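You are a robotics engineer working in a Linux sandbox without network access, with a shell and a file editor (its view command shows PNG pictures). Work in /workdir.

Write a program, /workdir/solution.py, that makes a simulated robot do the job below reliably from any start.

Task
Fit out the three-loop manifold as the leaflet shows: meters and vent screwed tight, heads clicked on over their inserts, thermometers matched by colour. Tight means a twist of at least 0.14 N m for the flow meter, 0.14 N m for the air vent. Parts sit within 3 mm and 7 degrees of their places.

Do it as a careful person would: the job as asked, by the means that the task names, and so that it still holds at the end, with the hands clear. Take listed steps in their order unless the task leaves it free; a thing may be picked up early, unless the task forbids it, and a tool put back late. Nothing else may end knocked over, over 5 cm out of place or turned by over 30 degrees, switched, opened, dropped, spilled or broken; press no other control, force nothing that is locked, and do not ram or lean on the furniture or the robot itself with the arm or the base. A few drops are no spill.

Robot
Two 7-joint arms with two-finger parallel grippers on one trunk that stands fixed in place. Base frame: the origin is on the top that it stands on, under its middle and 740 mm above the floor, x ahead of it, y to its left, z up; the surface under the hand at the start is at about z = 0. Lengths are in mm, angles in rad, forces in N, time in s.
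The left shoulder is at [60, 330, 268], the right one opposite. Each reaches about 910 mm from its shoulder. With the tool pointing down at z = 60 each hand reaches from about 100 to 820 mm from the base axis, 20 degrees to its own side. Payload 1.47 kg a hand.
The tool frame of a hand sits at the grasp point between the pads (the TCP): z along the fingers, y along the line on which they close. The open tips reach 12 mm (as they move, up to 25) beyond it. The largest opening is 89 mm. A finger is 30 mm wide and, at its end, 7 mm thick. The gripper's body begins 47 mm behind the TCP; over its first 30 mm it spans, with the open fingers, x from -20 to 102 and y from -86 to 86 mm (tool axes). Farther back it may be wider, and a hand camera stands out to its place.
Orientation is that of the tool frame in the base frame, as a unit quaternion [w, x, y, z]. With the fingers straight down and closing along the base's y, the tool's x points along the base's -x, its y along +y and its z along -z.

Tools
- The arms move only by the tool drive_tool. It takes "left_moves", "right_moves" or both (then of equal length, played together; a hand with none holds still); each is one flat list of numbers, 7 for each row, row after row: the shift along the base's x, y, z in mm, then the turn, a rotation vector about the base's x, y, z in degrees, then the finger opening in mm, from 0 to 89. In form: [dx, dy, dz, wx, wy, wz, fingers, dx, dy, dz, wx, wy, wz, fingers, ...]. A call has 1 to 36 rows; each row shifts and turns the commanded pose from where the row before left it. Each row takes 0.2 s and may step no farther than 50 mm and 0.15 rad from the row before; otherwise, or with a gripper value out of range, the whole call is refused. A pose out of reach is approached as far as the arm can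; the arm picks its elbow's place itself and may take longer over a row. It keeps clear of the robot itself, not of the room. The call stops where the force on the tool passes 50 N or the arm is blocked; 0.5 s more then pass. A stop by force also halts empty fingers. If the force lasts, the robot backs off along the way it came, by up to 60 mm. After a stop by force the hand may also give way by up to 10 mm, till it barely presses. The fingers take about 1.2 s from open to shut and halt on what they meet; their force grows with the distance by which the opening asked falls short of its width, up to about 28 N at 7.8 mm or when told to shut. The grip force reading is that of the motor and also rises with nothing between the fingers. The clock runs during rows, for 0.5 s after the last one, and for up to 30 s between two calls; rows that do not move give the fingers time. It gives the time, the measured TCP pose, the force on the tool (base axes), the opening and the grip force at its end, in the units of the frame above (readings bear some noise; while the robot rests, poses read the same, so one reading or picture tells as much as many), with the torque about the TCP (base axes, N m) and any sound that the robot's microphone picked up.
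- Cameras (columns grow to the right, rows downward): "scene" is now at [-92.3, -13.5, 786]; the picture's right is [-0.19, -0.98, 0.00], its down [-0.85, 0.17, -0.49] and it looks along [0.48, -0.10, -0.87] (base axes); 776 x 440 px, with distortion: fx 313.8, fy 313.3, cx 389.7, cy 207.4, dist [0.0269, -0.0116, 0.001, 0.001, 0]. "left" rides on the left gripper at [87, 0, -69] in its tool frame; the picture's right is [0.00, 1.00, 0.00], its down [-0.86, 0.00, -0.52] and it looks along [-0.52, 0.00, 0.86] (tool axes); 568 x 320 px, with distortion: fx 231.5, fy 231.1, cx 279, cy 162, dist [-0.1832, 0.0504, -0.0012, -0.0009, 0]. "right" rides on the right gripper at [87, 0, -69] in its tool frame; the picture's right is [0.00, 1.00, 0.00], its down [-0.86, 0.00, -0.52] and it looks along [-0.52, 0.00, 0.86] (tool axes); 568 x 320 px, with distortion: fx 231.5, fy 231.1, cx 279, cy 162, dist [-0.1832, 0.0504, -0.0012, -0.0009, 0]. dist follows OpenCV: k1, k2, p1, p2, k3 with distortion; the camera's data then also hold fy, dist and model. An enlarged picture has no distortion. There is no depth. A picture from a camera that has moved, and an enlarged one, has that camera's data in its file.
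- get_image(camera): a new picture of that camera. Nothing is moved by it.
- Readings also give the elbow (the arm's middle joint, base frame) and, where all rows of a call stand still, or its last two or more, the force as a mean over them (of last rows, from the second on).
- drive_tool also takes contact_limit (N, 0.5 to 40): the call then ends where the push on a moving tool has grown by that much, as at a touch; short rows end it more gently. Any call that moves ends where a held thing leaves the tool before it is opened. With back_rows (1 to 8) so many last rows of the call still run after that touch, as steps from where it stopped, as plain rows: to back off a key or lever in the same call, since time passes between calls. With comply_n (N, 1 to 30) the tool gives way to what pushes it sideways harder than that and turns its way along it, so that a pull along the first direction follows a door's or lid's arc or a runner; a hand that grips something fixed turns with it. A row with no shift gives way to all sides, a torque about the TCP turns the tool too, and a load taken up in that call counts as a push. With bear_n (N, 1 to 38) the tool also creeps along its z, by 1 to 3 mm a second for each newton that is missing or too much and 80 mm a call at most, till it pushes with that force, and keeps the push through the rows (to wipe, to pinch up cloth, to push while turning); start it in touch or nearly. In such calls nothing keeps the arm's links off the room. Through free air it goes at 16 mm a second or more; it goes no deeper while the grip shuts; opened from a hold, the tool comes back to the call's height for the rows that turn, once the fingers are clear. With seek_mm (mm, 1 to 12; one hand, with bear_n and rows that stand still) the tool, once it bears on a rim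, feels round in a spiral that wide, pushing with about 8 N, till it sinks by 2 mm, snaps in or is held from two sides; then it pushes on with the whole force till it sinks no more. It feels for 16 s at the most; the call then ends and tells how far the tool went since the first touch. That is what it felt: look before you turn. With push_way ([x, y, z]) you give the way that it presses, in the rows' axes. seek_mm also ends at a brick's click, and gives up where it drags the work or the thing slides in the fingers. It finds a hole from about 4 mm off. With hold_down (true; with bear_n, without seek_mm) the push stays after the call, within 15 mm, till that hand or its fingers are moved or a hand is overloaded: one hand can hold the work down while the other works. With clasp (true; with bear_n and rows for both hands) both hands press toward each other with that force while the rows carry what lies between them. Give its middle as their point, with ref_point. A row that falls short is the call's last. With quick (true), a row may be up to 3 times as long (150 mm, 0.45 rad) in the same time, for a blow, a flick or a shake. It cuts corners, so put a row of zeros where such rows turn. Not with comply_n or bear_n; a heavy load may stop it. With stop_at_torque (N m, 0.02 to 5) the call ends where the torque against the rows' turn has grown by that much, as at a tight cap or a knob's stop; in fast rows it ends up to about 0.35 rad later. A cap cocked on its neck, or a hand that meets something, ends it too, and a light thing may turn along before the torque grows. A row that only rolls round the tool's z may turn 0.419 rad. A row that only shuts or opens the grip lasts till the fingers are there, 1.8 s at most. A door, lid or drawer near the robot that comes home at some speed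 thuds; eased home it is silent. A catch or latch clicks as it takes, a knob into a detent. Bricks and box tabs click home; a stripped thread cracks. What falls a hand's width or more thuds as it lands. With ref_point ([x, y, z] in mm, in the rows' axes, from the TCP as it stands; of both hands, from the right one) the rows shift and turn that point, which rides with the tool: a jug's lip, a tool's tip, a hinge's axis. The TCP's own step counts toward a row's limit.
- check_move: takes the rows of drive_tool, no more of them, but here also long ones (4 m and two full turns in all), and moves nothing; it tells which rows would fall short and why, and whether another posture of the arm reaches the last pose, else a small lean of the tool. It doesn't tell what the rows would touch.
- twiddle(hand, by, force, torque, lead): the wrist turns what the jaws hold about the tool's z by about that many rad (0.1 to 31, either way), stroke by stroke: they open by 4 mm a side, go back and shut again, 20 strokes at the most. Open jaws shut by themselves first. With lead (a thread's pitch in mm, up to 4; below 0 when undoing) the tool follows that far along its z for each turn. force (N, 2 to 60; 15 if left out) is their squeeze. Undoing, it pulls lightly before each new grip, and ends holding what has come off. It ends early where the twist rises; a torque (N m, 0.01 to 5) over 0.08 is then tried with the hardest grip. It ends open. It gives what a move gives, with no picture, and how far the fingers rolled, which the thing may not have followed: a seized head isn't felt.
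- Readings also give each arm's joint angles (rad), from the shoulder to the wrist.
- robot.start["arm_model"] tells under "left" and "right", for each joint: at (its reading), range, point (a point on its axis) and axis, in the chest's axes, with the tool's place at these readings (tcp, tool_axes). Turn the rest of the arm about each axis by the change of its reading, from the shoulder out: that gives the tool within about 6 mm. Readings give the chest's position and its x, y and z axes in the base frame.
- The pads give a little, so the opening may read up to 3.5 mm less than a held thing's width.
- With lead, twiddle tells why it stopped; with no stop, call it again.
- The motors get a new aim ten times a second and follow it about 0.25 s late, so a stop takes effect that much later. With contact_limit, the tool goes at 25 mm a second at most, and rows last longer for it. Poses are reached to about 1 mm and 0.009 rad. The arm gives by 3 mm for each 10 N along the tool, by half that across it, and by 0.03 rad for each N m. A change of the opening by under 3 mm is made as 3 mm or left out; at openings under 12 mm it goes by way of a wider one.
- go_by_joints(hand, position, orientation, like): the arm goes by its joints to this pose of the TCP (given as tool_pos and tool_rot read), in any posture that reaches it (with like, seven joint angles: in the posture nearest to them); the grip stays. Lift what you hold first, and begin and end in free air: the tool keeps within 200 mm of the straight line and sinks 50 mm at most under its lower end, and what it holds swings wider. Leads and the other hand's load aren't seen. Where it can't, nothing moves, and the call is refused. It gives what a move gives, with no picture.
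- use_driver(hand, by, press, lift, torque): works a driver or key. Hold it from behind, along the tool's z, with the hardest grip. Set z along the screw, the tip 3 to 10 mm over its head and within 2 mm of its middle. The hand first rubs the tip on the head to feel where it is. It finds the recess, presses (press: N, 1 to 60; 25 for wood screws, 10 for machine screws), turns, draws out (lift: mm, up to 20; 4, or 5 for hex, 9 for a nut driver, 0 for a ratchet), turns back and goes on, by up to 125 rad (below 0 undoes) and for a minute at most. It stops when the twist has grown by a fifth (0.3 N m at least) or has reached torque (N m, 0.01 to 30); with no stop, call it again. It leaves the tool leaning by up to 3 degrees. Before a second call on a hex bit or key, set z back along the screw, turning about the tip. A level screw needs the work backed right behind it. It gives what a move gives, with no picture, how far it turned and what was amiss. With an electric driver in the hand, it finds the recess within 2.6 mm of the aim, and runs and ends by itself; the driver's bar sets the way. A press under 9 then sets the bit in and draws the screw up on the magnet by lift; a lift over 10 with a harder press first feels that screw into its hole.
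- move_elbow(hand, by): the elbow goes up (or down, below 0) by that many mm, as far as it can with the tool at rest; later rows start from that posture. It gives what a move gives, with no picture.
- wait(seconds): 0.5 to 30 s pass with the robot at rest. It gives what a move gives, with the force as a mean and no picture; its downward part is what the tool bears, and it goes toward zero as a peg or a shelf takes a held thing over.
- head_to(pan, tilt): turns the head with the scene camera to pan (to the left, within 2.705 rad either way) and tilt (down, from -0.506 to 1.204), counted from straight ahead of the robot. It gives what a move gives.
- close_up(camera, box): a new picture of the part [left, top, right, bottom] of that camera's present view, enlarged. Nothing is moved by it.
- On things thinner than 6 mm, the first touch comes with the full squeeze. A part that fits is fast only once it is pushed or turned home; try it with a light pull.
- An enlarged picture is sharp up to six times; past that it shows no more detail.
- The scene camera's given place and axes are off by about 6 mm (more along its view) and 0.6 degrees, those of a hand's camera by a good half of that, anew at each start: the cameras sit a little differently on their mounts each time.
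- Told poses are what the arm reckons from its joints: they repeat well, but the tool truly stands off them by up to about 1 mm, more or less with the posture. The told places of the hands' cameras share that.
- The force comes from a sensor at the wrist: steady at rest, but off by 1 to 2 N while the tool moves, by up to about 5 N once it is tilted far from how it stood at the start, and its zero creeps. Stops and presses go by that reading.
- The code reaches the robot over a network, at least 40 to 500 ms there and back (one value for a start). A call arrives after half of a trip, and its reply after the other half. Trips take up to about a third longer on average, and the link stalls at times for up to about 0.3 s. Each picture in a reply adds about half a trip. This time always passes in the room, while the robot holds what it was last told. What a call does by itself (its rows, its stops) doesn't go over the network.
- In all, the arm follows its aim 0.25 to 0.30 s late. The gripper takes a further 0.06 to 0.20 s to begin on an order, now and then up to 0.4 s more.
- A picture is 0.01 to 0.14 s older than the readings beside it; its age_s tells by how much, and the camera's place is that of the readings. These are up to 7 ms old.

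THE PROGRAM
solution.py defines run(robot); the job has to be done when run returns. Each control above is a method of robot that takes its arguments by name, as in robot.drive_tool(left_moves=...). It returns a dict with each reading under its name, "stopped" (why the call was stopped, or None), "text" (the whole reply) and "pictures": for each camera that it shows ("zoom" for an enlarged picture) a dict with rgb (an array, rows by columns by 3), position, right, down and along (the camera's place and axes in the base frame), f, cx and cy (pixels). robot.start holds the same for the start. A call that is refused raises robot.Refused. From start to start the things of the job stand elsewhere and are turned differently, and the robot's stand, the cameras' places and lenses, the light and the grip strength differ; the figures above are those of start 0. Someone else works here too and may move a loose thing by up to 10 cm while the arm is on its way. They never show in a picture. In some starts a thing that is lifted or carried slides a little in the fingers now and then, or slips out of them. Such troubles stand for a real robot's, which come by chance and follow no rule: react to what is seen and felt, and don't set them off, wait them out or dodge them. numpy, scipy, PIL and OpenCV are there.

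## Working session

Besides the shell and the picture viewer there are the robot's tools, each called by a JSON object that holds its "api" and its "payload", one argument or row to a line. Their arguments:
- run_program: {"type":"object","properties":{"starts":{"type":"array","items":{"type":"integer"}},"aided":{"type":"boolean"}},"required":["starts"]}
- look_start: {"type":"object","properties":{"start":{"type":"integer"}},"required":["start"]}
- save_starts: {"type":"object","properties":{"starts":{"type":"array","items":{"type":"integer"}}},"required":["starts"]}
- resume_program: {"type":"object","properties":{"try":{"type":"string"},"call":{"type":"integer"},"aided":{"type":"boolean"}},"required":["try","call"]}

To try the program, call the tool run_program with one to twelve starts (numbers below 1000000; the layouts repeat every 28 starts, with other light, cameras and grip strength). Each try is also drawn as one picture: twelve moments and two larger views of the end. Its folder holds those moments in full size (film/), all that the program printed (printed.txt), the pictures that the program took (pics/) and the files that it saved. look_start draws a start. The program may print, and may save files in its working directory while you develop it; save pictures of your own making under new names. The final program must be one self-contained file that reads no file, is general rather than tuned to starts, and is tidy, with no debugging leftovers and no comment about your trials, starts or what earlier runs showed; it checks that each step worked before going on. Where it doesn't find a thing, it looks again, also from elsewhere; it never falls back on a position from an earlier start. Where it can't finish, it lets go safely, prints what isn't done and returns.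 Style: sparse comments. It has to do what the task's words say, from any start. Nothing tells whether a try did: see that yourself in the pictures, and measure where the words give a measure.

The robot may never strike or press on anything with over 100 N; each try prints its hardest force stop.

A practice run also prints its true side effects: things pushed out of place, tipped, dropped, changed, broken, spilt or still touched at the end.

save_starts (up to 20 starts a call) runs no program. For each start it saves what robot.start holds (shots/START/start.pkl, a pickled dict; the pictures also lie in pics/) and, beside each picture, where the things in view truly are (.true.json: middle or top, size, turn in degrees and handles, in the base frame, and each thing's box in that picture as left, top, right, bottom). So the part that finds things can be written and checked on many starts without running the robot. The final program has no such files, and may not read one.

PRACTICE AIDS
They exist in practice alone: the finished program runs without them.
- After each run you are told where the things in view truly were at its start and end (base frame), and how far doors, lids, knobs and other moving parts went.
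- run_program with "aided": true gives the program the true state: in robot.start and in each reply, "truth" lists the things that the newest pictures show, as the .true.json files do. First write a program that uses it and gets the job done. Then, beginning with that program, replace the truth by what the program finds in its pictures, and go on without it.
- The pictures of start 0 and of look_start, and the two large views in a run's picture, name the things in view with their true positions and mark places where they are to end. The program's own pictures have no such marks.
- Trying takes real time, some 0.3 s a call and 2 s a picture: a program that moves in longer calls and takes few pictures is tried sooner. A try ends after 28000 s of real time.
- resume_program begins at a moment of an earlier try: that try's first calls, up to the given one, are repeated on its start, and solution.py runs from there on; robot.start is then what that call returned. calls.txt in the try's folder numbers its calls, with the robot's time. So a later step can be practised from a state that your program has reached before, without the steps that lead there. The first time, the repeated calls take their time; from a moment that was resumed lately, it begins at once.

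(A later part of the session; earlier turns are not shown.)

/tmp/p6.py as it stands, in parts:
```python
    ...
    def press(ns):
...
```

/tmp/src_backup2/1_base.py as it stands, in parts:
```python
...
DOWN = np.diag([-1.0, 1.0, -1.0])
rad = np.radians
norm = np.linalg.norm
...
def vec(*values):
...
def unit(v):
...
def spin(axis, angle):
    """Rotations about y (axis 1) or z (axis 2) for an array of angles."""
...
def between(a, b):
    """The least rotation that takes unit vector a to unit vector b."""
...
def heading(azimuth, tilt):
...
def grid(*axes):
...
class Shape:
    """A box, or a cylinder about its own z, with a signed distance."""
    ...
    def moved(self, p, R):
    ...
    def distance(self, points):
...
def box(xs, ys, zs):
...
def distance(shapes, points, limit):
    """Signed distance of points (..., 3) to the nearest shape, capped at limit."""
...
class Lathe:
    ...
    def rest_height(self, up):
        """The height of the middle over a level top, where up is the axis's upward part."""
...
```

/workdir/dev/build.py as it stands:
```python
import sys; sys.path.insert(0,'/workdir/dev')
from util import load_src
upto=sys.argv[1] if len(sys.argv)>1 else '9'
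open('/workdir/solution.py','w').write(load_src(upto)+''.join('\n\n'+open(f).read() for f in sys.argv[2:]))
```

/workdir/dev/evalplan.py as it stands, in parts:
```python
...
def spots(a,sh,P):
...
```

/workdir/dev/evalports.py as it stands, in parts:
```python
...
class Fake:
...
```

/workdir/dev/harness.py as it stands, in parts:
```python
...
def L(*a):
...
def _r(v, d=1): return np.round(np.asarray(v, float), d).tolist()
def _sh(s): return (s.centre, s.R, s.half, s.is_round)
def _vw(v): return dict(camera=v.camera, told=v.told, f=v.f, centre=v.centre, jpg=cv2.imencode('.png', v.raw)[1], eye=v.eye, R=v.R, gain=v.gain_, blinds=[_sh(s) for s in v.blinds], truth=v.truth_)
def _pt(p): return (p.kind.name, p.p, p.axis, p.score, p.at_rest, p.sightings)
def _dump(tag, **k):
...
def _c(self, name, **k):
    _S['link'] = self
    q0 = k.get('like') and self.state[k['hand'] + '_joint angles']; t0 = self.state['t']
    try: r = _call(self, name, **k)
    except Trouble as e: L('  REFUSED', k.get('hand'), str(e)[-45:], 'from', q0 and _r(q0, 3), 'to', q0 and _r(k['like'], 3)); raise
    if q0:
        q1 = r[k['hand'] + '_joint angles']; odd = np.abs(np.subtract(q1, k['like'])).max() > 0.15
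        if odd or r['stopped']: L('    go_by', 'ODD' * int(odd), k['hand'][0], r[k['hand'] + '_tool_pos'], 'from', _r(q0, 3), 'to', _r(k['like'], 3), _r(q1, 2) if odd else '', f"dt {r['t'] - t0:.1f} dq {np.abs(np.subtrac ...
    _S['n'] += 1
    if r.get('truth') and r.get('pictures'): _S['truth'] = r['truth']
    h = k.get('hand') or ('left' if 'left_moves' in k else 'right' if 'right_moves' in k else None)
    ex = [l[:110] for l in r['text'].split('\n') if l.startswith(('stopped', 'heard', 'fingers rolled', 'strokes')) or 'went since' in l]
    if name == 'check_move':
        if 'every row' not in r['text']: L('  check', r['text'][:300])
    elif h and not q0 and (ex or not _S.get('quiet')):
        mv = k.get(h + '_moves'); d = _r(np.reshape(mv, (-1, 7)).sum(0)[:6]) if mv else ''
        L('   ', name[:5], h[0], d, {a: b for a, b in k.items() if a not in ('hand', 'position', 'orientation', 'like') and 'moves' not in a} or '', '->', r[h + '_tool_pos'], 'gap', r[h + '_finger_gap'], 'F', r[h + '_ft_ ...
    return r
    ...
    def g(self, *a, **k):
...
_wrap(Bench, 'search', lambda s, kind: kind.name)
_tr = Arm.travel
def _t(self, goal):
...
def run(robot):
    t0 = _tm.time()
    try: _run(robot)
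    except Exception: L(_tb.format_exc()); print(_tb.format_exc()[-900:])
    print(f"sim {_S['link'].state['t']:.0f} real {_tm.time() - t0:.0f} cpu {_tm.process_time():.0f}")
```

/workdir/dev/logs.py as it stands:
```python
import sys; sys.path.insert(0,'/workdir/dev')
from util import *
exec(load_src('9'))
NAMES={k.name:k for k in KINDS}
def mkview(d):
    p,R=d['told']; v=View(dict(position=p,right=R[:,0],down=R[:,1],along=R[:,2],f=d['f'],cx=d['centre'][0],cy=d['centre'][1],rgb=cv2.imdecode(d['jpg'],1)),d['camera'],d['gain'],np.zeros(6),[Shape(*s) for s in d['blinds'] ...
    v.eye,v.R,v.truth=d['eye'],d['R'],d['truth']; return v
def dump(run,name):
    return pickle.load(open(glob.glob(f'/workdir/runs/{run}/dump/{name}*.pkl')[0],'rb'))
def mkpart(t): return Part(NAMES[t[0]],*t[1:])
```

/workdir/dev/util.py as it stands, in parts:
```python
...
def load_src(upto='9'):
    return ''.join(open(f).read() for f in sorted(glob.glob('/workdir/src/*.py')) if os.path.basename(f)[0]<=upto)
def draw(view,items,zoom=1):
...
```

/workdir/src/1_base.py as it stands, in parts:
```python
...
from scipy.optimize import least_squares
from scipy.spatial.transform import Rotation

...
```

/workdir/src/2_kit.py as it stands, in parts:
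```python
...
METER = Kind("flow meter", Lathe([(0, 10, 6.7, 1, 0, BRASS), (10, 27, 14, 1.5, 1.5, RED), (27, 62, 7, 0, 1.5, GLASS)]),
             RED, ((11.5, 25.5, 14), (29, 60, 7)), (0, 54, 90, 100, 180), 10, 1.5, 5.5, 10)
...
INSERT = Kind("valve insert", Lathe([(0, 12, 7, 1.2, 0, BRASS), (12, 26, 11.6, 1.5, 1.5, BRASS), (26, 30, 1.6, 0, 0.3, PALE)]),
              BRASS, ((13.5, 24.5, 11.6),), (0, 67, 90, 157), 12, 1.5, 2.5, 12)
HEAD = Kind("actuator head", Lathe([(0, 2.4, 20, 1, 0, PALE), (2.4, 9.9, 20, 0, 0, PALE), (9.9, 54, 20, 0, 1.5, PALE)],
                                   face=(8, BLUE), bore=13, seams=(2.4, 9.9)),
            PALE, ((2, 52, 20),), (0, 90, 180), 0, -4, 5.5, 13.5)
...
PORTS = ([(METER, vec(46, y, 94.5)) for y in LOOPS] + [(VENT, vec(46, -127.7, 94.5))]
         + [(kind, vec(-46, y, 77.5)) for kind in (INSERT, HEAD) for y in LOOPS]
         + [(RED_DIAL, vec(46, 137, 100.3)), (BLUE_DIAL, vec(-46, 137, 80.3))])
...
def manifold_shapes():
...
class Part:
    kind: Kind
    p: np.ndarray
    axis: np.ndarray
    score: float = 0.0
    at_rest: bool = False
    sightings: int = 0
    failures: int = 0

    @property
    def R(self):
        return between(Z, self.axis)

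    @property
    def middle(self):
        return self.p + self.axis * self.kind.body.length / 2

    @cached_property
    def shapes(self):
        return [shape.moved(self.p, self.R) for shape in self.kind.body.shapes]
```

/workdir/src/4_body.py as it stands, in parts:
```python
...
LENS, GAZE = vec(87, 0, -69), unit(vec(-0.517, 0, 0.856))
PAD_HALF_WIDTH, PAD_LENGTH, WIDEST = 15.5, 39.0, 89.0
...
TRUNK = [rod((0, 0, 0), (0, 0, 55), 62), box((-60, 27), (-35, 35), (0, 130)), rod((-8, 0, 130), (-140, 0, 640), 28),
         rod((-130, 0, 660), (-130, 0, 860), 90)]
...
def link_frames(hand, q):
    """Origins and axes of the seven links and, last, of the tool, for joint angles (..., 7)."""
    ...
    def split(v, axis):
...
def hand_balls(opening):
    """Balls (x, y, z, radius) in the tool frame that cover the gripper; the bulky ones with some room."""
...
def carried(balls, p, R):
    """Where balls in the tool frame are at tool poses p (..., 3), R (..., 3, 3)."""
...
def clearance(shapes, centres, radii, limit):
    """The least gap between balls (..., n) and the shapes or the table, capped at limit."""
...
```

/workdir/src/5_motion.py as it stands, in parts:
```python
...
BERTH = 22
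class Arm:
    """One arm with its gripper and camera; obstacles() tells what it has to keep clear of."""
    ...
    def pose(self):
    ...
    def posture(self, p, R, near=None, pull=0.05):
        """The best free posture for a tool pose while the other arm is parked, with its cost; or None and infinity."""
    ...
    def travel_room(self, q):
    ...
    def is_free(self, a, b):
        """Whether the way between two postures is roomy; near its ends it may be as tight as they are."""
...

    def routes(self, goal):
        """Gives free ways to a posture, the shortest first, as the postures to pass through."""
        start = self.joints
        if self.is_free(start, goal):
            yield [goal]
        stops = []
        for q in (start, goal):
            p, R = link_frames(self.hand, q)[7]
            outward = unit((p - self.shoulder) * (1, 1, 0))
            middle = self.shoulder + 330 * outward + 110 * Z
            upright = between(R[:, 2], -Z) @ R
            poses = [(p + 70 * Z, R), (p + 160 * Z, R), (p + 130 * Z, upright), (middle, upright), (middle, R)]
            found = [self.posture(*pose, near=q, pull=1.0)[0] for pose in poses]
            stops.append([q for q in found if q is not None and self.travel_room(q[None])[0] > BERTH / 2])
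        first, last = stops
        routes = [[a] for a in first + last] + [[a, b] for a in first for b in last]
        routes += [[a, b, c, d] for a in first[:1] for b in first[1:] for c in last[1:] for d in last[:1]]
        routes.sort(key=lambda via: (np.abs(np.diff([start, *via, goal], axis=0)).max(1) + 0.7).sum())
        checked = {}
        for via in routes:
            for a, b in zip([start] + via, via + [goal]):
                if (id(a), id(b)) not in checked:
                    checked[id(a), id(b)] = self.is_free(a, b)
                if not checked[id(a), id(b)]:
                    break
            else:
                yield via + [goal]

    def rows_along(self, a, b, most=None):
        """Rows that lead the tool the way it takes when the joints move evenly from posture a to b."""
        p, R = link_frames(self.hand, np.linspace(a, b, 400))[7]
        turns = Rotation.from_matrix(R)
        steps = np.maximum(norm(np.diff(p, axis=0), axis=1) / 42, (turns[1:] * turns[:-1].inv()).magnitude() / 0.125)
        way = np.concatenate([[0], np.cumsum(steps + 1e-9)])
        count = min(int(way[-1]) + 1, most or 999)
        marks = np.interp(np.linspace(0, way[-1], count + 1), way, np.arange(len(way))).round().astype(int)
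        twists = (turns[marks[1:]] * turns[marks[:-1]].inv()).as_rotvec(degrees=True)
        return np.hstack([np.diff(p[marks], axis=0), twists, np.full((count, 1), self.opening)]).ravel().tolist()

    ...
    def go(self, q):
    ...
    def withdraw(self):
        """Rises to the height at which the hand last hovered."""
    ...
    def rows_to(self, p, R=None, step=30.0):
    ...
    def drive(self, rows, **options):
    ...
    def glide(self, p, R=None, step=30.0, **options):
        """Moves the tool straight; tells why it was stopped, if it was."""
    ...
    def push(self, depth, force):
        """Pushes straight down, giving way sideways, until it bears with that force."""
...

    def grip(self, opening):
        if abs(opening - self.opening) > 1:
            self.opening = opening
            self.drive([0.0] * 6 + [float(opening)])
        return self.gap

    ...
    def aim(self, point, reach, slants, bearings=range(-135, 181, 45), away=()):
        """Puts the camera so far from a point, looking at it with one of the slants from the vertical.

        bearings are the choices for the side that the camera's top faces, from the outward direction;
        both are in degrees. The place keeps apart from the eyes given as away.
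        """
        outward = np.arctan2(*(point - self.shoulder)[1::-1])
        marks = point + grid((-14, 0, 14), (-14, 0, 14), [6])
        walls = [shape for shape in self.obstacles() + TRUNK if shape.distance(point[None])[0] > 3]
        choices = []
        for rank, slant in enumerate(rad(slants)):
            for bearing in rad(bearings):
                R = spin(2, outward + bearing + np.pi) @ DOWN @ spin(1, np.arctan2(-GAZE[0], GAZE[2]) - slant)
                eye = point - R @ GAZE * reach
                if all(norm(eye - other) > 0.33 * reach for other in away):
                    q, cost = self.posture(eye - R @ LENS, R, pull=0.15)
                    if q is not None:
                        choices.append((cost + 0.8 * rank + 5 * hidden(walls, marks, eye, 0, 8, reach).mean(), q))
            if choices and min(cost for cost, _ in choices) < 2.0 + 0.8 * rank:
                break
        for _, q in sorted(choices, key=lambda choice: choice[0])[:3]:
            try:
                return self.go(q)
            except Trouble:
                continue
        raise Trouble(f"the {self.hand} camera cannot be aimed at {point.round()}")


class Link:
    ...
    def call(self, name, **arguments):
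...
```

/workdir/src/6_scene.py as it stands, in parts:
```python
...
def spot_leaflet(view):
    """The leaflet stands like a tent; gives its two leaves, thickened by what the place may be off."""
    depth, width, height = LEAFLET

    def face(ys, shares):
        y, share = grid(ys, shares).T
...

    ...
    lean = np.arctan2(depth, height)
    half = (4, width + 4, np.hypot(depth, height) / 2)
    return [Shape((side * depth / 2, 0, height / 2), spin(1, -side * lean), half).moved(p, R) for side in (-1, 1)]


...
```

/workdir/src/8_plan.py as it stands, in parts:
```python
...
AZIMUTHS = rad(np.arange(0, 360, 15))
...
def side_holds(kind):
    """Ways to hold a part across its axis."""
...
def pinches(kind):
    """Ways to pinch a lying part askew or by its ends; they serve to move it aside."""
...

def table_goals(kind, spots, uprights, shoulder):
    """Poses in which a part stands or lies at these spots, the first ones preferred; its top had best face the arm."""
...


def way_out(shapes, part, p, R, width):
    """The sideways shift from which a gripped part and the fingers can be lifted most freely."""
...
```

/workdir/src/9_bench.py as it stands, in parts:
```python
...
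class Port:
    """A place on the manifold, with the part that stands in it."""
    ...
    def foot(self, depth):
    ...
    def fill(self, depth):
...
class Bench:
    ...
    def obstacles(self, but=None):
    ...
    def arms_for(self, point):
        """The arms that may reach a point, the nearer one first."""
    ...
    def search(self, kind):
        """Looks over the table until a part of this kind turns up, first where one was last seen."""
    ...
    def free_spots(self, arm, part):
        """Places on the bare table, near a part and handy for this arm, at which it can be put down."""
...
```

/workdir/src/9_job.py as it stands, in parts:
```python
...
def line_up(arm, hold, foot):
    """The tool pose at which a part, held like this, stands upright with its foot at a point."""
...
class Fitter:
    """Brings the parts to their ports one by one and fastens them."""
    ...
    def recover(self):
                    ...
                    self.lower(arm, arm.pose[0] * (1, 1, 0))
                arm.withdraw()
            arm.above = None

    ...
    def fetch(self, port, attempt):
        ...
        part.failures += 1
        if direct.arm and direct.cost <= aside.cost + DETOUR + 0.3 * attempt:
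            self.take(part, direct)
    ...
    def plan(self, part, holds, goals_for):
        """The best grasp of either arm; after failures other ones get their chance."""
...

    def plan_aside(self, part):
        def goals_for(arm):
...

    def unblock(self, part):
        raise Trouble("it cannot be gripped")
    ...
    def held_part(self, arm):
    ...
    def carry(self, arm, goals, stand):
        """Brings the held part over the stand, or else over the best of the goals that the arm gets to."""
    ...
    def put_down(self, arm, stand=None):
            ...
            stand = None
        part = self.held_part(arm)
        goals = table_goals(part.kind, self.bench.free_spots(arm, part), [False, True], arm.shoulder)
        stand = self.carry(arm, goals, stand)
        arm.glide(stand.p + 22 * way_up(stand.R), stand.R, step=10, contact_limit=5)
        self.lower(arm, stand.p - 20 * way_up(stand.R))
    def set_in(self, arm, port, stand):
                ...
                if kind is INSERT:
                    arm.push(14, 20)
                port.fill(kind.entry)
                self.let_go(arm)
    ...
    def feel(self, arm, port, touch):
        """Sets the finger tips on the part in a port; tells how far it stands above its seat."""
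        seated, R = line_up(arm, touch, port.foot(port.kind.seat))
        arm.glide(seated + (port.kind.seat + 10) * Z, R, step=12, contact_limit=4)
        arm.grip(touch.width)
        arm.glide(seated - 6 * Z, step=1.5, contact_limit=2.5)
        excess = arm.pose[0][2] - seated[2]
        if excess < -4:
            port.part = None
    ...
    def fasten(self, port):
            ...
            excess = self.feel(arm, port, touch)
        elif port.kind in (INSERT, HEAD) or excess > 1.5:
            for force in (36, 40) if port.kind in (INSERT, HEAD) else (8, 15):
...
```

View /tmp/m.png

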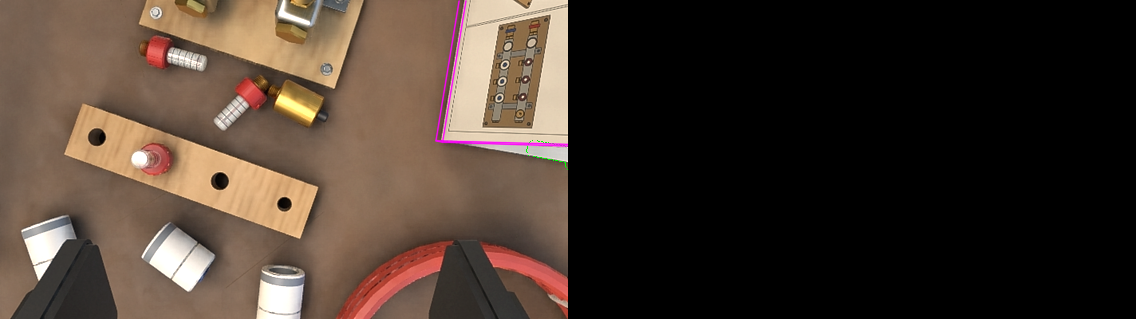

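```bash
cd /workdir && for s in 22 0 1; do echo "== $s"; grep -E -B2 -A6 "contact_limit': (36|40|20)," runs/024_start$s/log.txt | grep -E "'contact_limit': (36|40|20|2.5)|= feel" | sed -E "s/\['stopped in row [0-9]+ \([a-z]+ hand\): the force on the tool changed.*/[lim]/; s/stopped in row [0-9]+ \([a-z]+ hand\): the force on the tool //; s/\{'contact_limit'://; s/, 'comply_n': 1.5//; s/, 0.0, 0.0, 0.0\]/]/; s/  +/ /g" | grep -v " 2.5}" | cut -c1-150; done
```

```text
== 22
1024.9 #388 drive l [0.0, 0.0, -14.0] 20} -> [242.4, 166.7, 103.1] gap 22.8 F [-0.8, 1.6, 15.8] 
1041.3 #396 = feel 3.2
1045.0 #397 drive l [0.0, 0.0, -21.2] 36} -> [245.7, 169.1, 115.7] gap 7.2 F [0.1, 1.0, 31.6] 
1047.1 #399 = feel -0.2
1093.4 #427 drive l [0.0, 0.0, -14.0] 20} -> [242.4, 104.6, 104.6] gap 22.8 F [-0.1, 0.3, 15.3] 
1109.3 #435 = feel 5.0
1113.2 #436 drive l [0.0, 0.0, -23.0] 36} -> [246.5, 103.6, 115.5] gap 8.4 F [-2.7, 1.3, 32.3] 
1115.4 #438 = feel -0.2
1170.7 #470 drive l [0.0, 0.0, -14.0] 20} -> [243.4, 40.2, 104.3] gap 22.8 F [-2.3, 1.8, 12.8] 
1189.5 #478 = feel 1.7
1192.9 #479 drive l [0.0, 0.0, -19.7] 36} -> [244.3, 39.1, 115.7] gap 7.6 F [0.5, 2.5, 30.4] 
1195.0 #481 = feel -0.2
1290.8 #530 = feel 8.9
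1295.0 #531 drive r [0.0, 0.0, -26.9] 36} -> [245.4, 174.9, 146.3] gap 0.0 F [-0.7, 0.0, 29.5] 
1297.3 #533 = feel 0.3
1365.7 #574 = feel 8.2
1370.1 #575 drive r [0.0, 0.0, -26.2] 36} -> [247.1, 110.1, 146.4] gap 0.0 F [-0.5, 0.2, 2.4] [lim]
1375.2 #577 = feel 4.8
1379.0 #578 drive r [0.0, 0.0, -22.8] 40} -> [243.5, 102.7, 142.5] gap 0.0 F [-2.9, -2.6, 31.1] ['heard: snap']
1381.3 #580 = feel 0.4
1462.7 #624 = feel 8.1
1466.9 #625 drive r [0.0, 0.0, -26.1] 36} -> [246.5, 43.4, 143.4] gap 0.0 F [-2.4, -2.6, 32.3] ['heard: snap']
1469.3 #627 = feel 0.2
== 0
1106.0 #494 drive l [0.0, 0.0, -14.0] 20} -> [244.1, -130.1, 104.4] gap 22.9 F [0.8, -0.3, 14.8] 
1120.8 #502 = feel 5.0
1124.6 #503 drive l [0.0, 0.0, -23.0] 36} -> [244.1, -130.8, 115.8] gap 8.9 F [0.0, 0.9, 23.9] 
1126.7 #505 = feel -0.5
1139.0 #512 = feel -0.1
1142.0 #513 drive l [0.0, 0.0, -17.9] 36} -> [243.7, -130.0, 115.9] gap 7.8 F [1.1, 0.6, 24.1] 
1144.1 #515 = feel -0.1
1208.8 #552 drive r [0.0, 0.0, -14.0] 20} -> [244.8, -194.5, 102.0] gap 22.9 F [0.0, 0.8, -0.4] [lim]
1223.3 #560 = feel 1.5
1226.5 #561 drive r [0.0, 0.0, -19.5] 36} -> [244.3, -194.2, 115.8] gap 7.8 F [-0.8, 2.6, 30.8] 
1228.5 #563 = feel -0.1
1289.3 #599 drive l [0.0, 0.0, -14.0] 20} -> [245.2, -260.1, 102.7] gap 22.9 F [0.5, 2.4, 13.7] 
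1304.2 #607 = feel 2.6
1307.6 #608 drive l [0.0, 0.0, -20.6] 36} -> [244.4, -260.2, 115.9] gap 7.0 F [1.1, 0.2, 21.3] 
1309.8 #610 = feel -0.1
1420.2 #675 = feel 9.2
1424.5 #676 drive r [0.0, 0.0, -27.2] 36} -> [245.3, -123.7, 143.3] gap 0.0 F [-0.3, 0.5, -0.7] ['heard: snap', 'passed its limit at 50 N (the reading
1430.1 #678 = feel 1.0
1500.8 #719 = feel 8.9
1505.0 #720 drive r [0.0, 0.0, -26.9] 36} -> [247.1, -192.2, 142.9] gap 0.0 F [-3.1, -1.5, 34.1] ['heard: snap']
1506.9 #722 = feel 0.9
1598.3 #778 = feel 7.1
1602.3 #779 drive r [0.0, 0.0, -25.1] 36} -> [246.9, -257.7, 142.9] gap 0.0 F [2.1, 0.6, 33.0] ['heard: snap']
1604.4 #781 = feel 1.0
== 1
1063.8 #422 drive l [0.0, 0.0, -14.0] 20} -> [243.2, 165.4, 103.2] gap 22.4 F [-1.2, 0.3, 0.6] [lim]
1079.2 #430 = feel 5.9
1083.5 #431 drive l [0.0, 0.0, -23.9] 36} -> [245.2, 169.6, 115.8] gap 8.3 F [-1.4, -2.8, 29.4] 
1085.5 #433 = feel 0.3
1135.8 #463 drive l [0.0, 0.0, -14.0] 20} -> [241.6, 101.3, 102.8] gap 22.9 F [-1.0, -0.4, 12.8] 
1151.9 #472 = feel 4.0
1156.0 #473 drive l [0.0, 0.0, -22.0] 36} -> [245.8, 103.9, 116.7] gap 3.9 F [-1.9, 1.9, 3.0] [lim]
1158.1 #475 = feel 3.3
1162.2 #476 drive l [0.0, 0.0, -21.3] 40} -> [247.2, 101.9, 115.9] gap 8.1 F [-1.4, 1.5, 32.1] 
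1164.6 #478 = feel 0.2
1177.0 #485 = feel 0.5
1180.2 #486 drive l [0.0, 0.0, -18.5] 36} -> [245.2, 105.0, 116.5] gap 8.3 F [0.2, 0.5, 30.8] 
1182.3 #488 = feel 0.6
1228.0 #519 drive l [0.0, 0.0, -14.0] 20} -> [242.7, 35.4, 108.0] gap 22.9 F [-1.7, 0.9, 15.9] 
1243.5 #527 = feel 5.3
1247.3 #528 drive l [0.0, 0.0, -23.3] 36} -> [245.1, 39.0, 116.2] gap 8.1 F [-0.7, 0.4, 31.6] 
1249.4 #530 = feel 0.2
1332.6 #576 = feel 8.7
1336.8 #577 drive r [0.0, 0.0, -26.7] 36} -> [247.5, 171.3, 142.5] gap 0.0 F [1.0, -6.0, 27.2] ['heard: snap']
1339.0 #579 = feel 0.3
1414.2 #624 = feel 9.7
1418.7 #625 drive l [0.0, 0.0, -27.7] 36} -> [245.1, 104.6, 143.0] gap 0.0 F [-0.5, 0.4, 0.6] ['heard: snap', 'changed by as much as was asked; the co
1424.2 #627 = feel 0.6
1495.5 #668 = feel 8.3
1499.4 #669 drive r [0.0, 0.0, -26.3] 36} -> [247.8, 44.1, 143.2] gap 0.0 F [1.4, -0.5, -0.1] ['heard: snap', 'passed its limit at 52 N (the readings 
1505.0 #671 = feel 1.2
```

```bash
cd /workdir && grep -nE " 14(1[4-9]|2[0-6])\." runs/024_start0/calls.txt | cut -c1-160; head -3 runs/024_start0/calls.txt | cut -c1-200; grep -nE " 11(0[0-9]|1[0-9]|2[0-4])\." runs/024_start0/calls.txt | cut -c1-160 | tail -16
```

```text
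673:673 1414.8 s drive_tool
674:674 1417.3 s drive_tool
675:675 1420.2 s drive_tool
676:676 1424.5 s drive_tool
677:677 1426.0 s drive_tool
1 0.1 s check_move
2 4.5 s drive_tool
3 5.7 s go_by_joints
492:492 1101.8 s drive_tool
493:493 1103.4 s drive_tool
494:494 1106.0 s drive_tool
495:495 1107.6 s drive_tool
496:496 1111.2 s drive_tool
497:497 1112.5 s check_move
498:498 1113.7 s drive_tool
499:499 1113.8 s check_move
500:500 1115.0 s drive_tool
501:501 1117.5 s drive_tool
502:502 1120.8 s drive_tool
503:503 1124.6 s drive_tool
```

```bash
cd /workdir && python3 - <<'EOF'
def rep(a,b):
    global s
    assert s.count(a)==1,(s.count(a),a); s=s.replace(a,b)
def cut(a,b,new):
    global s
    i=s.index(a); j=s.index(b,i); s=s[:i]+new+s[j:]
def op(n):
    global s,f
    f='src/'+n+'.py' if '/' not in n else n; s=open(f).read()
def cl(): open(f,'w').write(s)
op('1_base'); rep("from scipy.spatial.transform","from scipy.sparse.csgraph import dijkstra\nfrom scipy.spatial.transform"); cl()
op('5_motion')
cut("    def routes(self, goal):","    def rows_along(",'''    def stops_near(self, q):
        """Roomy postures above and round this one, through which the arm may come or go."""
        p, R = link_frames(self.hand, q)[7]
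        middle = self.shoulder + 330 * unit((p - self.shoulder) * (1, 1, 0)) + 110 * Z
        upright = between(R[:, 2], -Z) @ R
        poses = [(p + 70 * Z, R), (p + 160 * Z, R), (p + 130 * Z, upright), (middle, upright), (middle, R)]
        poses += [(p + 150 * heading(azimuth, 0.8), R) for azimuth in rad(np.arange(0, 360, 60))]
        found = [self.posture(*pose, near=q, pull=1.0)[0] for pose in poses]
        return [q for q in found if q is not None and self.travel_room(q[None])[0] > BERTH / 2]

    def routes(self, goal):
        """Gives free ways to a posture, the shortest first, as the postures to pass through."""
        if self.is_free(self.joints, goal):
            yield [goal]
        stops = np.array([self.joints, goal] + self.stops_near(self.joints) + self.stops_near(goal))
        lengths = np.abs(stops[:, None] - stops).max(2) + 0.7
        lengths[0, 1] = 0
        is_open = cache(lambda a, b: self.is_free(stops[a], stops[b]))
        while True:
            before, path = dijkstra(lengths, indices=0, return_predecessors=True)[1], [1]
            if before[1] < 0:
                return
            while path[0]:
                path.insert(0, before[path[0]])
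            legs = list(zip(path, path[1:]))
            blocked = [leg for leg in legs if not is_open(*leg)]
            if not blocked:
                yield list(stops[path[1:]])
            for leg in blocked or [max(legs, key=lambda leg: lengths[leg])]:
                lengths[leg] = 0

''')
rep('''    @property
    def is_parked(self):''','''    @property
    def force(self):
        return np.array(self.link.state[self.hand + "_ft_force"], float)

    @property
    def is_parked(self):''')
rep('''    def grip(self, opening):''','''    def press(self, force, depth):
        """Presses down step by step, easing sideways, until it bears with the force or has sunk so deep.

        It lets up again, and tells whether something snapped in.
        """
        start, idle, shift, snapped = self.pose[0], self.force, np.zeros(3), False
        while shift[2] > -50 and start[2] - self.pose[0][2] < depth:
            load = self.force - idle
            if load[2] > (0.6 * force if snapped else force):
                break
            step = vec(*np.clip(0.3 * load[:2], -1.5, 1.5), -2)
            reply = self.drive(self.rows_to(self.pose[0] + step))
            shift += step
            snapped |= "snap" in reply["text"]
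            if reply["stopped"]:
                return snapped
        self.glide(2 * self.pose[0] - start - shift, step=8)
        return snapped

    def grip(self, opening):''')
rep('''        walls = [shape for shape in self.obstacles() + TRUNK if shape.distance(point[None])[0] > 3]
''','''        walls = [shape for shape in self.obstacles() + TRUNK if shape.distance(point[None])[0] > 3]
        balls = hand_balls(WIDEST)
''')
rep('''                if all(norm(eye - other) > 0.33 * reach for other in away):
                    q, cost = self.posture(eye - R @ LENS, R, pull=0.15)
''','''                p = eye - R @ LENS
                is_clear = clearance(walls, carried(balls, p, R), balls[:, 3], BERTH) == BERTH
                if is_clear and all(norm(eye - other) > 0.33 * reach for other in away):
                    q, cost = self.posture(p, R, pull=0.15)
''')
cl()
op('6_scene')
rep('''"""The leaflet stands like a tent; gives its two leaves, thickened by what the place may be off."""''','''"""The leaflet stands like a tent; gives its shapes, thickened by what the place may be off."""''')
rep('''    half = (4, width + 4, np.hypot(depth, height) / 2)
    return [Shape((side * depth / 2, 0, height / 2), spin(1, -side * lean), half).moved(p, R) for side in (-1, 1)]
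''','''    half = (5, width + 8, np.hypot(depth, height) / 2 + 3)
    shapes = [Shape((side * depth / 2, 0, height / 2), spin(1, -side * lean), half) for side in (-1, 1)]
    shapes += [box((-share * depth, share * depth), (-width - 8, width + 8), (0, (1 - share) * height + 5))
               for share in (1, 0.7, 0.4)]
    return [shape.moved(p, R) for shape in shapes]
''')
cl()
op('8_plan')
cut("def table_goals(","def way_out(",'''def table_goals(kind, spots, uprights, arms):
    """Poses in which a part stands or lies at these spots, each with the cost for one of the arms to take it anew."""
    rank, azimuth, upright = grid(np.arange(len(spots)), AZIMUTHS[::3], uprights).T
    turns = spin(2, azimuth) @ spin(1, (upright - 1) * np.pi / 2)
    axes = turns[:, :, 2]
    middles = spots[rank.astype(int)] * (1, 1, 0) + kind.body.rest_height(axes[:, 2])[:, None] * Z
    tools = turns @ spin(1, (1 - upright) * np.pi / 4) @ DOWN
    costs = [min(arm.posture(middle + 15 * Z, R @ spin(2, flip), pull=0)[1] for arm in arms for flip in (0, np.pi))
             for middle, R in zip(middles, tools)]
    return middles - axes * kind.body.length / 2, turns, np.minimum(costs, 4) + 0.05 * rank


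''')
cl()
op('9_job')
rep("DETOUR + 0.3 * attempt:","DETOUR + attempt:")
cut("    def plan_aside(","    def unblock(",'''    def resting_goals(self, arm, part, uprights):
        """Poses on the table in which an arm may leave a part, handy for the arms that get to its port."""
        bench = self.bench
        mouth = next(port.mouth for port in bench.ports if port.kind is part.kind and not port.is_done)
        takers = [other for other in bench.arms_for(mouth) if norm((mouth - other.other.shoulder)[:2]) > 230]
        return table_goals(part.kind, bench.free_spots(arm, part), uprights, takers)

    def plan_aside(self, part):
        return self.plan(part, side_holds(part.kind) + pinches(part.kind),
                         lambda arm: self.resting_goals(arm, part, [part.axis[2] > 0.75]))

''')
rep('''        part = self.held_part(arm)
        goals = table_goals(part.kind, self.bench.free_spots(arm, part), [False, True], arm.shoulder)
        stand = self.carry(arm, goals, stand)
''','''        stand = self.carry(arm, self.resting_goals(arm, self.held_part(arm), [False, True]), stand)
''')
rep('''                    arm.push(14, 20)
''','''                    arm.press(22, self.held_part(arm).p[2] - port.foot(kind.seat + 1)[2])
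''')
rep('''        seated, R = line_up(arm, touch, port.foot(port.kind.seat))
        arm.glide(seated + (port.kind.seat + 10) * Z, R, step=12, contact_limit=4)
''','''        seated, R = line_up(arm, touch, port.foot(port.kind.seat))
        above = seated + (port.kind.seat + 10) * Z
        if arm.pose[0][2] < above[2] - 3:
            arm.glide(vec(*arm.pose[0][:2], above[2]), step=8)
        arm.glide(above, R, step=12, contact_limit=4)
''')
cut("        elif port.kind in (INSERT, HEAD) or excess > 1.5:","        arm.withdraw()\n        if excess > 2",'''        else:
            is_fast = port.kind is not HEAD
            for force in (34, 43) if port.kind in (INSERT, HEAD) else (6, 12):
                if excess > 1.2 or not is_fast:
                    is_fast |= arm.press(force, excess + 3)
                    excess = self.feel(arm, port, touch)
''')
cl()
op('dev/harness.py')
rep('''    print(f"sim {''','''    b = _S.get('bench')
    if b and b.ports:
        _S['link'].call('get_image', camera='scene'); bad = []
        for port in b.ports:
            c = port.foot(port.kind.seat) + Z * port.kind.body.length / 2
            T = [t for t in _S['truth'] if t['name'] == port.kind.name and norm(c - t['centre']) < 30]
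            L('END', port.kind.name, [(_r(t['centre'] - c), t['tilt']) for t in T])
            if T and (norm(T[0]['centre'] - c) > 2 or T[0]['tilt'] > 3): bad.append((port.kind.name, _r(T[0]['centre'] - c), T[0]['tilt']))
        if bad: print('OFF', bad)
    print(f"sim {''')
rep('''_tr = Arm.travel''','''_pr = Arm.press
def _p(self, force, depth):
    _S['quiet'] = True; tr = []; dr = self.drive; p0, f0 = self.pose[0], self.force
    def spy(*a, **k): r = dr(*a, **k); tr.append((self.pose[0] - p0, self.force - f0, self.gap)); return r
    self.drive = spy
    try: out = _pr(self, force, depth)
    finally: del self.drive; _S['quiet'] = False
    if tr: L('PRESS', self.hand[0], force, _r(depth), 'snap' * out, 'Fz', [int(f[2]) for _, f, _ in tr], 'lat', _r(max(norm(f[:2]) for _, f, _ in tr)), 'drift', _r(max(norm(p[:2]) for p, _, _ in tr)), 'sunk', _r(-tr[-1][0][2]), 'gap', tr[-1][2])
    return out
Arm.press = _p
_pl = Fitter.plan
def _pn(self, part, holds, goals_for):
    t0 = _tm.process_time(); g = _pl(self, part, holds, goals_for); b = _S['bench'] = self.bench
    L('PLAN', part.kind.name, len(holds), f'cost {g.cost:.1f} {_tm.process_time() - t0:.1f}s', _dump('plan', part=_pt(part), parts=[_pt(p) for p in b.parts], ports=[(p.kind.name, p.mouth, p.part and _pt(p.part), p.is_done) for p in b.ports], manifold=[_sh(s) for s in b.manifold], clutter=[_sh(s) for s in b.clutter], holders=[_sh(s) for s in b.holders], overview=_vw(b.overview), state={k: v for k, v in b.link.state.items() if k.startswith(('left_', 'right_'))}) if g.cost > 4 else '')
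    return g
Fitter.plan = _pn
_tr = Arm.travel''')
rep("odd = np.abs(np.subtract(q1, k['like'])).max() > 0.15","odd = np.abs(np.subtract(q1, k['like'])).max() > 0.6")
cl()
EOF
cat > /tmp/ed.py <<'EOF'
def rep(a,b):
    global s
    assert s.count(a)==1,(s.count(a),a); s=s.replace(a,b)
def cut(a,b,new):
    global s
    i=s.index(a); j=s.index(b,i); s=s[:i]+new+s[j:]
def op(n):
    global s,f
    f='/workdir/src/'+n+'.py' if '/' not in n else n; s=open(f).read()
def cl(): open(f,'w').write(s)
EOF
cp /tmp/ed.py dev/ed.py
cat >> dev/logs.py <<'EOF'
class FakeRobot:
    def __init__(s,state): s.start=state
def mkfitter(d):
    f=Fitter(FakeRobot(d['state'])); b=f.bench
    b.manifold,b.clutter,b.holders=([Shape(*s) for s in d[k]] for k in ('manifold','clutter','holders'))
    b.parts=[mkpart(t) for t in d['parts']]; b.overview=mkview(d['overview'])
    b.ports=[Port(NAMES[n],m,p and mkpart(p),done) for n,m,p,done in d['ports']]
    return f,min(b.parts,key=lambda p:norm(p.p-d['part'][1]))
EOF
python3 - <<'EOF'
import sys; sys.path.insert(0,'/workdir/dev')
exec(open('/workdir/dev/evalports.py').read().split("if __name__")[0])
f=Fitter(Fake()); b=f.bench; p=vec(290,-195,0); b.clutter=[]; b.manifold=[s.moved(p,np.eye(3)) for s in manifold_shapes()]
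b.ports=[Port(k,p+m) for k,m in PORTS]
for port in b.ports[:5]: port.fill(10)
arm=b.arms[0]
for q in ([1.182, 0.539, 0.113, 1.433, -0.063, 1.168, 0.782],[1.536, 0.03, -0.079, 2.325, 0.005, 0.789, 1.278]):
    b.link.state['left_joint angles']=q; t0=time.time()
    print(link_frames('left',q)[7][0].round(), arm.travel_room(np.array([q])), [[link_frames('left',x)[7][0].round().tolist() for x in r] for r in islice(arm.routes(arm.rest),2)], time.time()-t0)
t0=time.time(); g=table_goals(METER,np.array([[100,-650,20],[425,-425,20],[225,-600,20.]]),[False],b.arms[1:]); print(g[2].round(1).reshape(3,-1),time.time()-t0)
EOF
```

```text
[ 245. -260.  185.] [2.87690363] [[[40.0, 730.0, 358.0]], [[44.0, 660.0, 378.0], [40.0, 730.0, 358.0]]] 0.10271263122558594
[ 109. -101.  125.] [10.95120646] [[[40.0, 730.0, 358.0]], [[217.0, -101.0, 230.0], [40.0, 730.0, 358.0]]] 0.10975313186645508
[[1.1 0.9 1.2 0.7 0.8 0.9 4.  0.9]
 [4.  1.  0.6 0.8 0.9 0.6 0.9 4. ]
 [1.4 1.  1.  1.  0.8 1.1 2.  4.1]] 0.11371636390686035
```

```bash
cd /workdir && cat > dev/sum.py <<'EOF'
import sys,glob,re
for d in sorted(glob.glob(f'/workdir/runs/{sys.argv[1]}_*'),key=lambda d:int(d.split('start')[1])):
    if len(sys.argv)>2 and d.split('start')[1] not in sys.argv[2:]: continue
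    T=open(d+'/log.txt').read().split('\n'); out=[]; last=None
    for n,l in enumerate(T,1):
        m=re.match(r' *([\d.]+) #(\d+) +(.*)',l)
        if not m: continue
        b=m[3]
        k=None
        if b.startswith('!!') and b.split()[1] in('fetch','fasten','put_down'): k=b[3:70]
        elif b.startswith(('SEARCH','UNBLOCK')): k=b[:22]
        elif 'passed its' in b: k='FORCE '+b[:60]
        elif 'left the tool' in b: k='SLIP'
        elif 'heard' in b and 'snap' not in b: k=re.search(r"heard[^']*",b)[0]
        elif 'seek_mm' in b: k='SEEK'
        elif 'go_by' in b: k='GOBY'
        elif b.startswith('HOLD ') and 'dfoot [0.0, 0.0, 0.0]' not in b: k='SLID '+re.search(r'dfoot .*? dang [\d.]+',b)[0]
        if k and k!=last: out.append(f'{n}:{k}')
        if k: last=k
    c=lambda w: sum(w in l for l in T)
    print(d.split('/')[-1],f"take {c(' TAKE ')} put {c('PUT_DOWN')} noway {c('!! travel')}",' | '.join(out)[:int(1500 if len(sys.argv)>2 else 600)])
EOF
python3 dev/sum.py 024; python3 dev/build.py 9 dev/harness.py
```

```text
024_start0 take 20 put 8 noway 12 1:GOBY | 68:SLID dfoot [-0.5, 1.0, 1.0] dang 0.1 | 405:SLID dfoot [-2.7, 0.7, -0.8] dang 2.8 | 476:SLIP | 477:fasten the left hand was stopped on its way up | 599:SEARCH actuator head | 645:FORCE drive r [0.0, 0.0, -27.2, 0.0, 0.0, 0.0] {'contact_limit': 3 | 671:SLID dfoot [-0.3, 2.0, -0.8] dang 0.1 | 695:GOBY | 699:SEARCH actuator head | 723:SLID dfoot [0.0, 0.5, 1.5] dang 0.4 | 766:SLID dfoot [0.9, 0.6, -3.9] dang 0.9 | 768:GOBY | 814:SEEK
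024_start1 take 15 put 2 noway 1 157:fetch the left arm has no free way | 222:SLID dfoot [-0.4, -0.7, -0.8] dang 6.6 | 271:SLID dfoot [-0.4, -0.4, -1.6] dang 1.4 | 393:SLIP | 394:fasten the left hand was stopped on its way up | 518:SLID dfoot [0.9, -6.4, 0.8] dang 3.2 | 560:SLID dfoot [-0.2, 2.4, 1.2] dang 2.5 | 580:FORCE drive r [0.0, 0.0, -26.3, 0.0, 0.0, 0.0] {'contact_limit': 3
024_start5 take 21 put 19 noway 0 229:GOBY | 287:SLIP | 295:SEARCH flow meter | 607:SLIP | 611:SEARCH flow meter
024_start22 take 13 put 1 noway 6 21:GOBY | 51:FORCE drive r [-21.3, -25.5, -30.3, -2.3, 4.6, -44.7]  -> [619.0,  | 52:FORCE !! travel right the right arm did not get there: stopped in  | 166:GOBY | 206:SLID dfoot [-1.1, 1.4, 0.8] dang 1.5 | 453:FORCE drive r [-1.1, -4.9, 19.4, -1.1, 0.3, 0.0] {'contact_limit': | 523:SLID dfoot [-0.9, 0.6, -1.5] dang 0.1 | 527:SLID dfoot [2.7, -0.5, 0.6] dang 0.1
```

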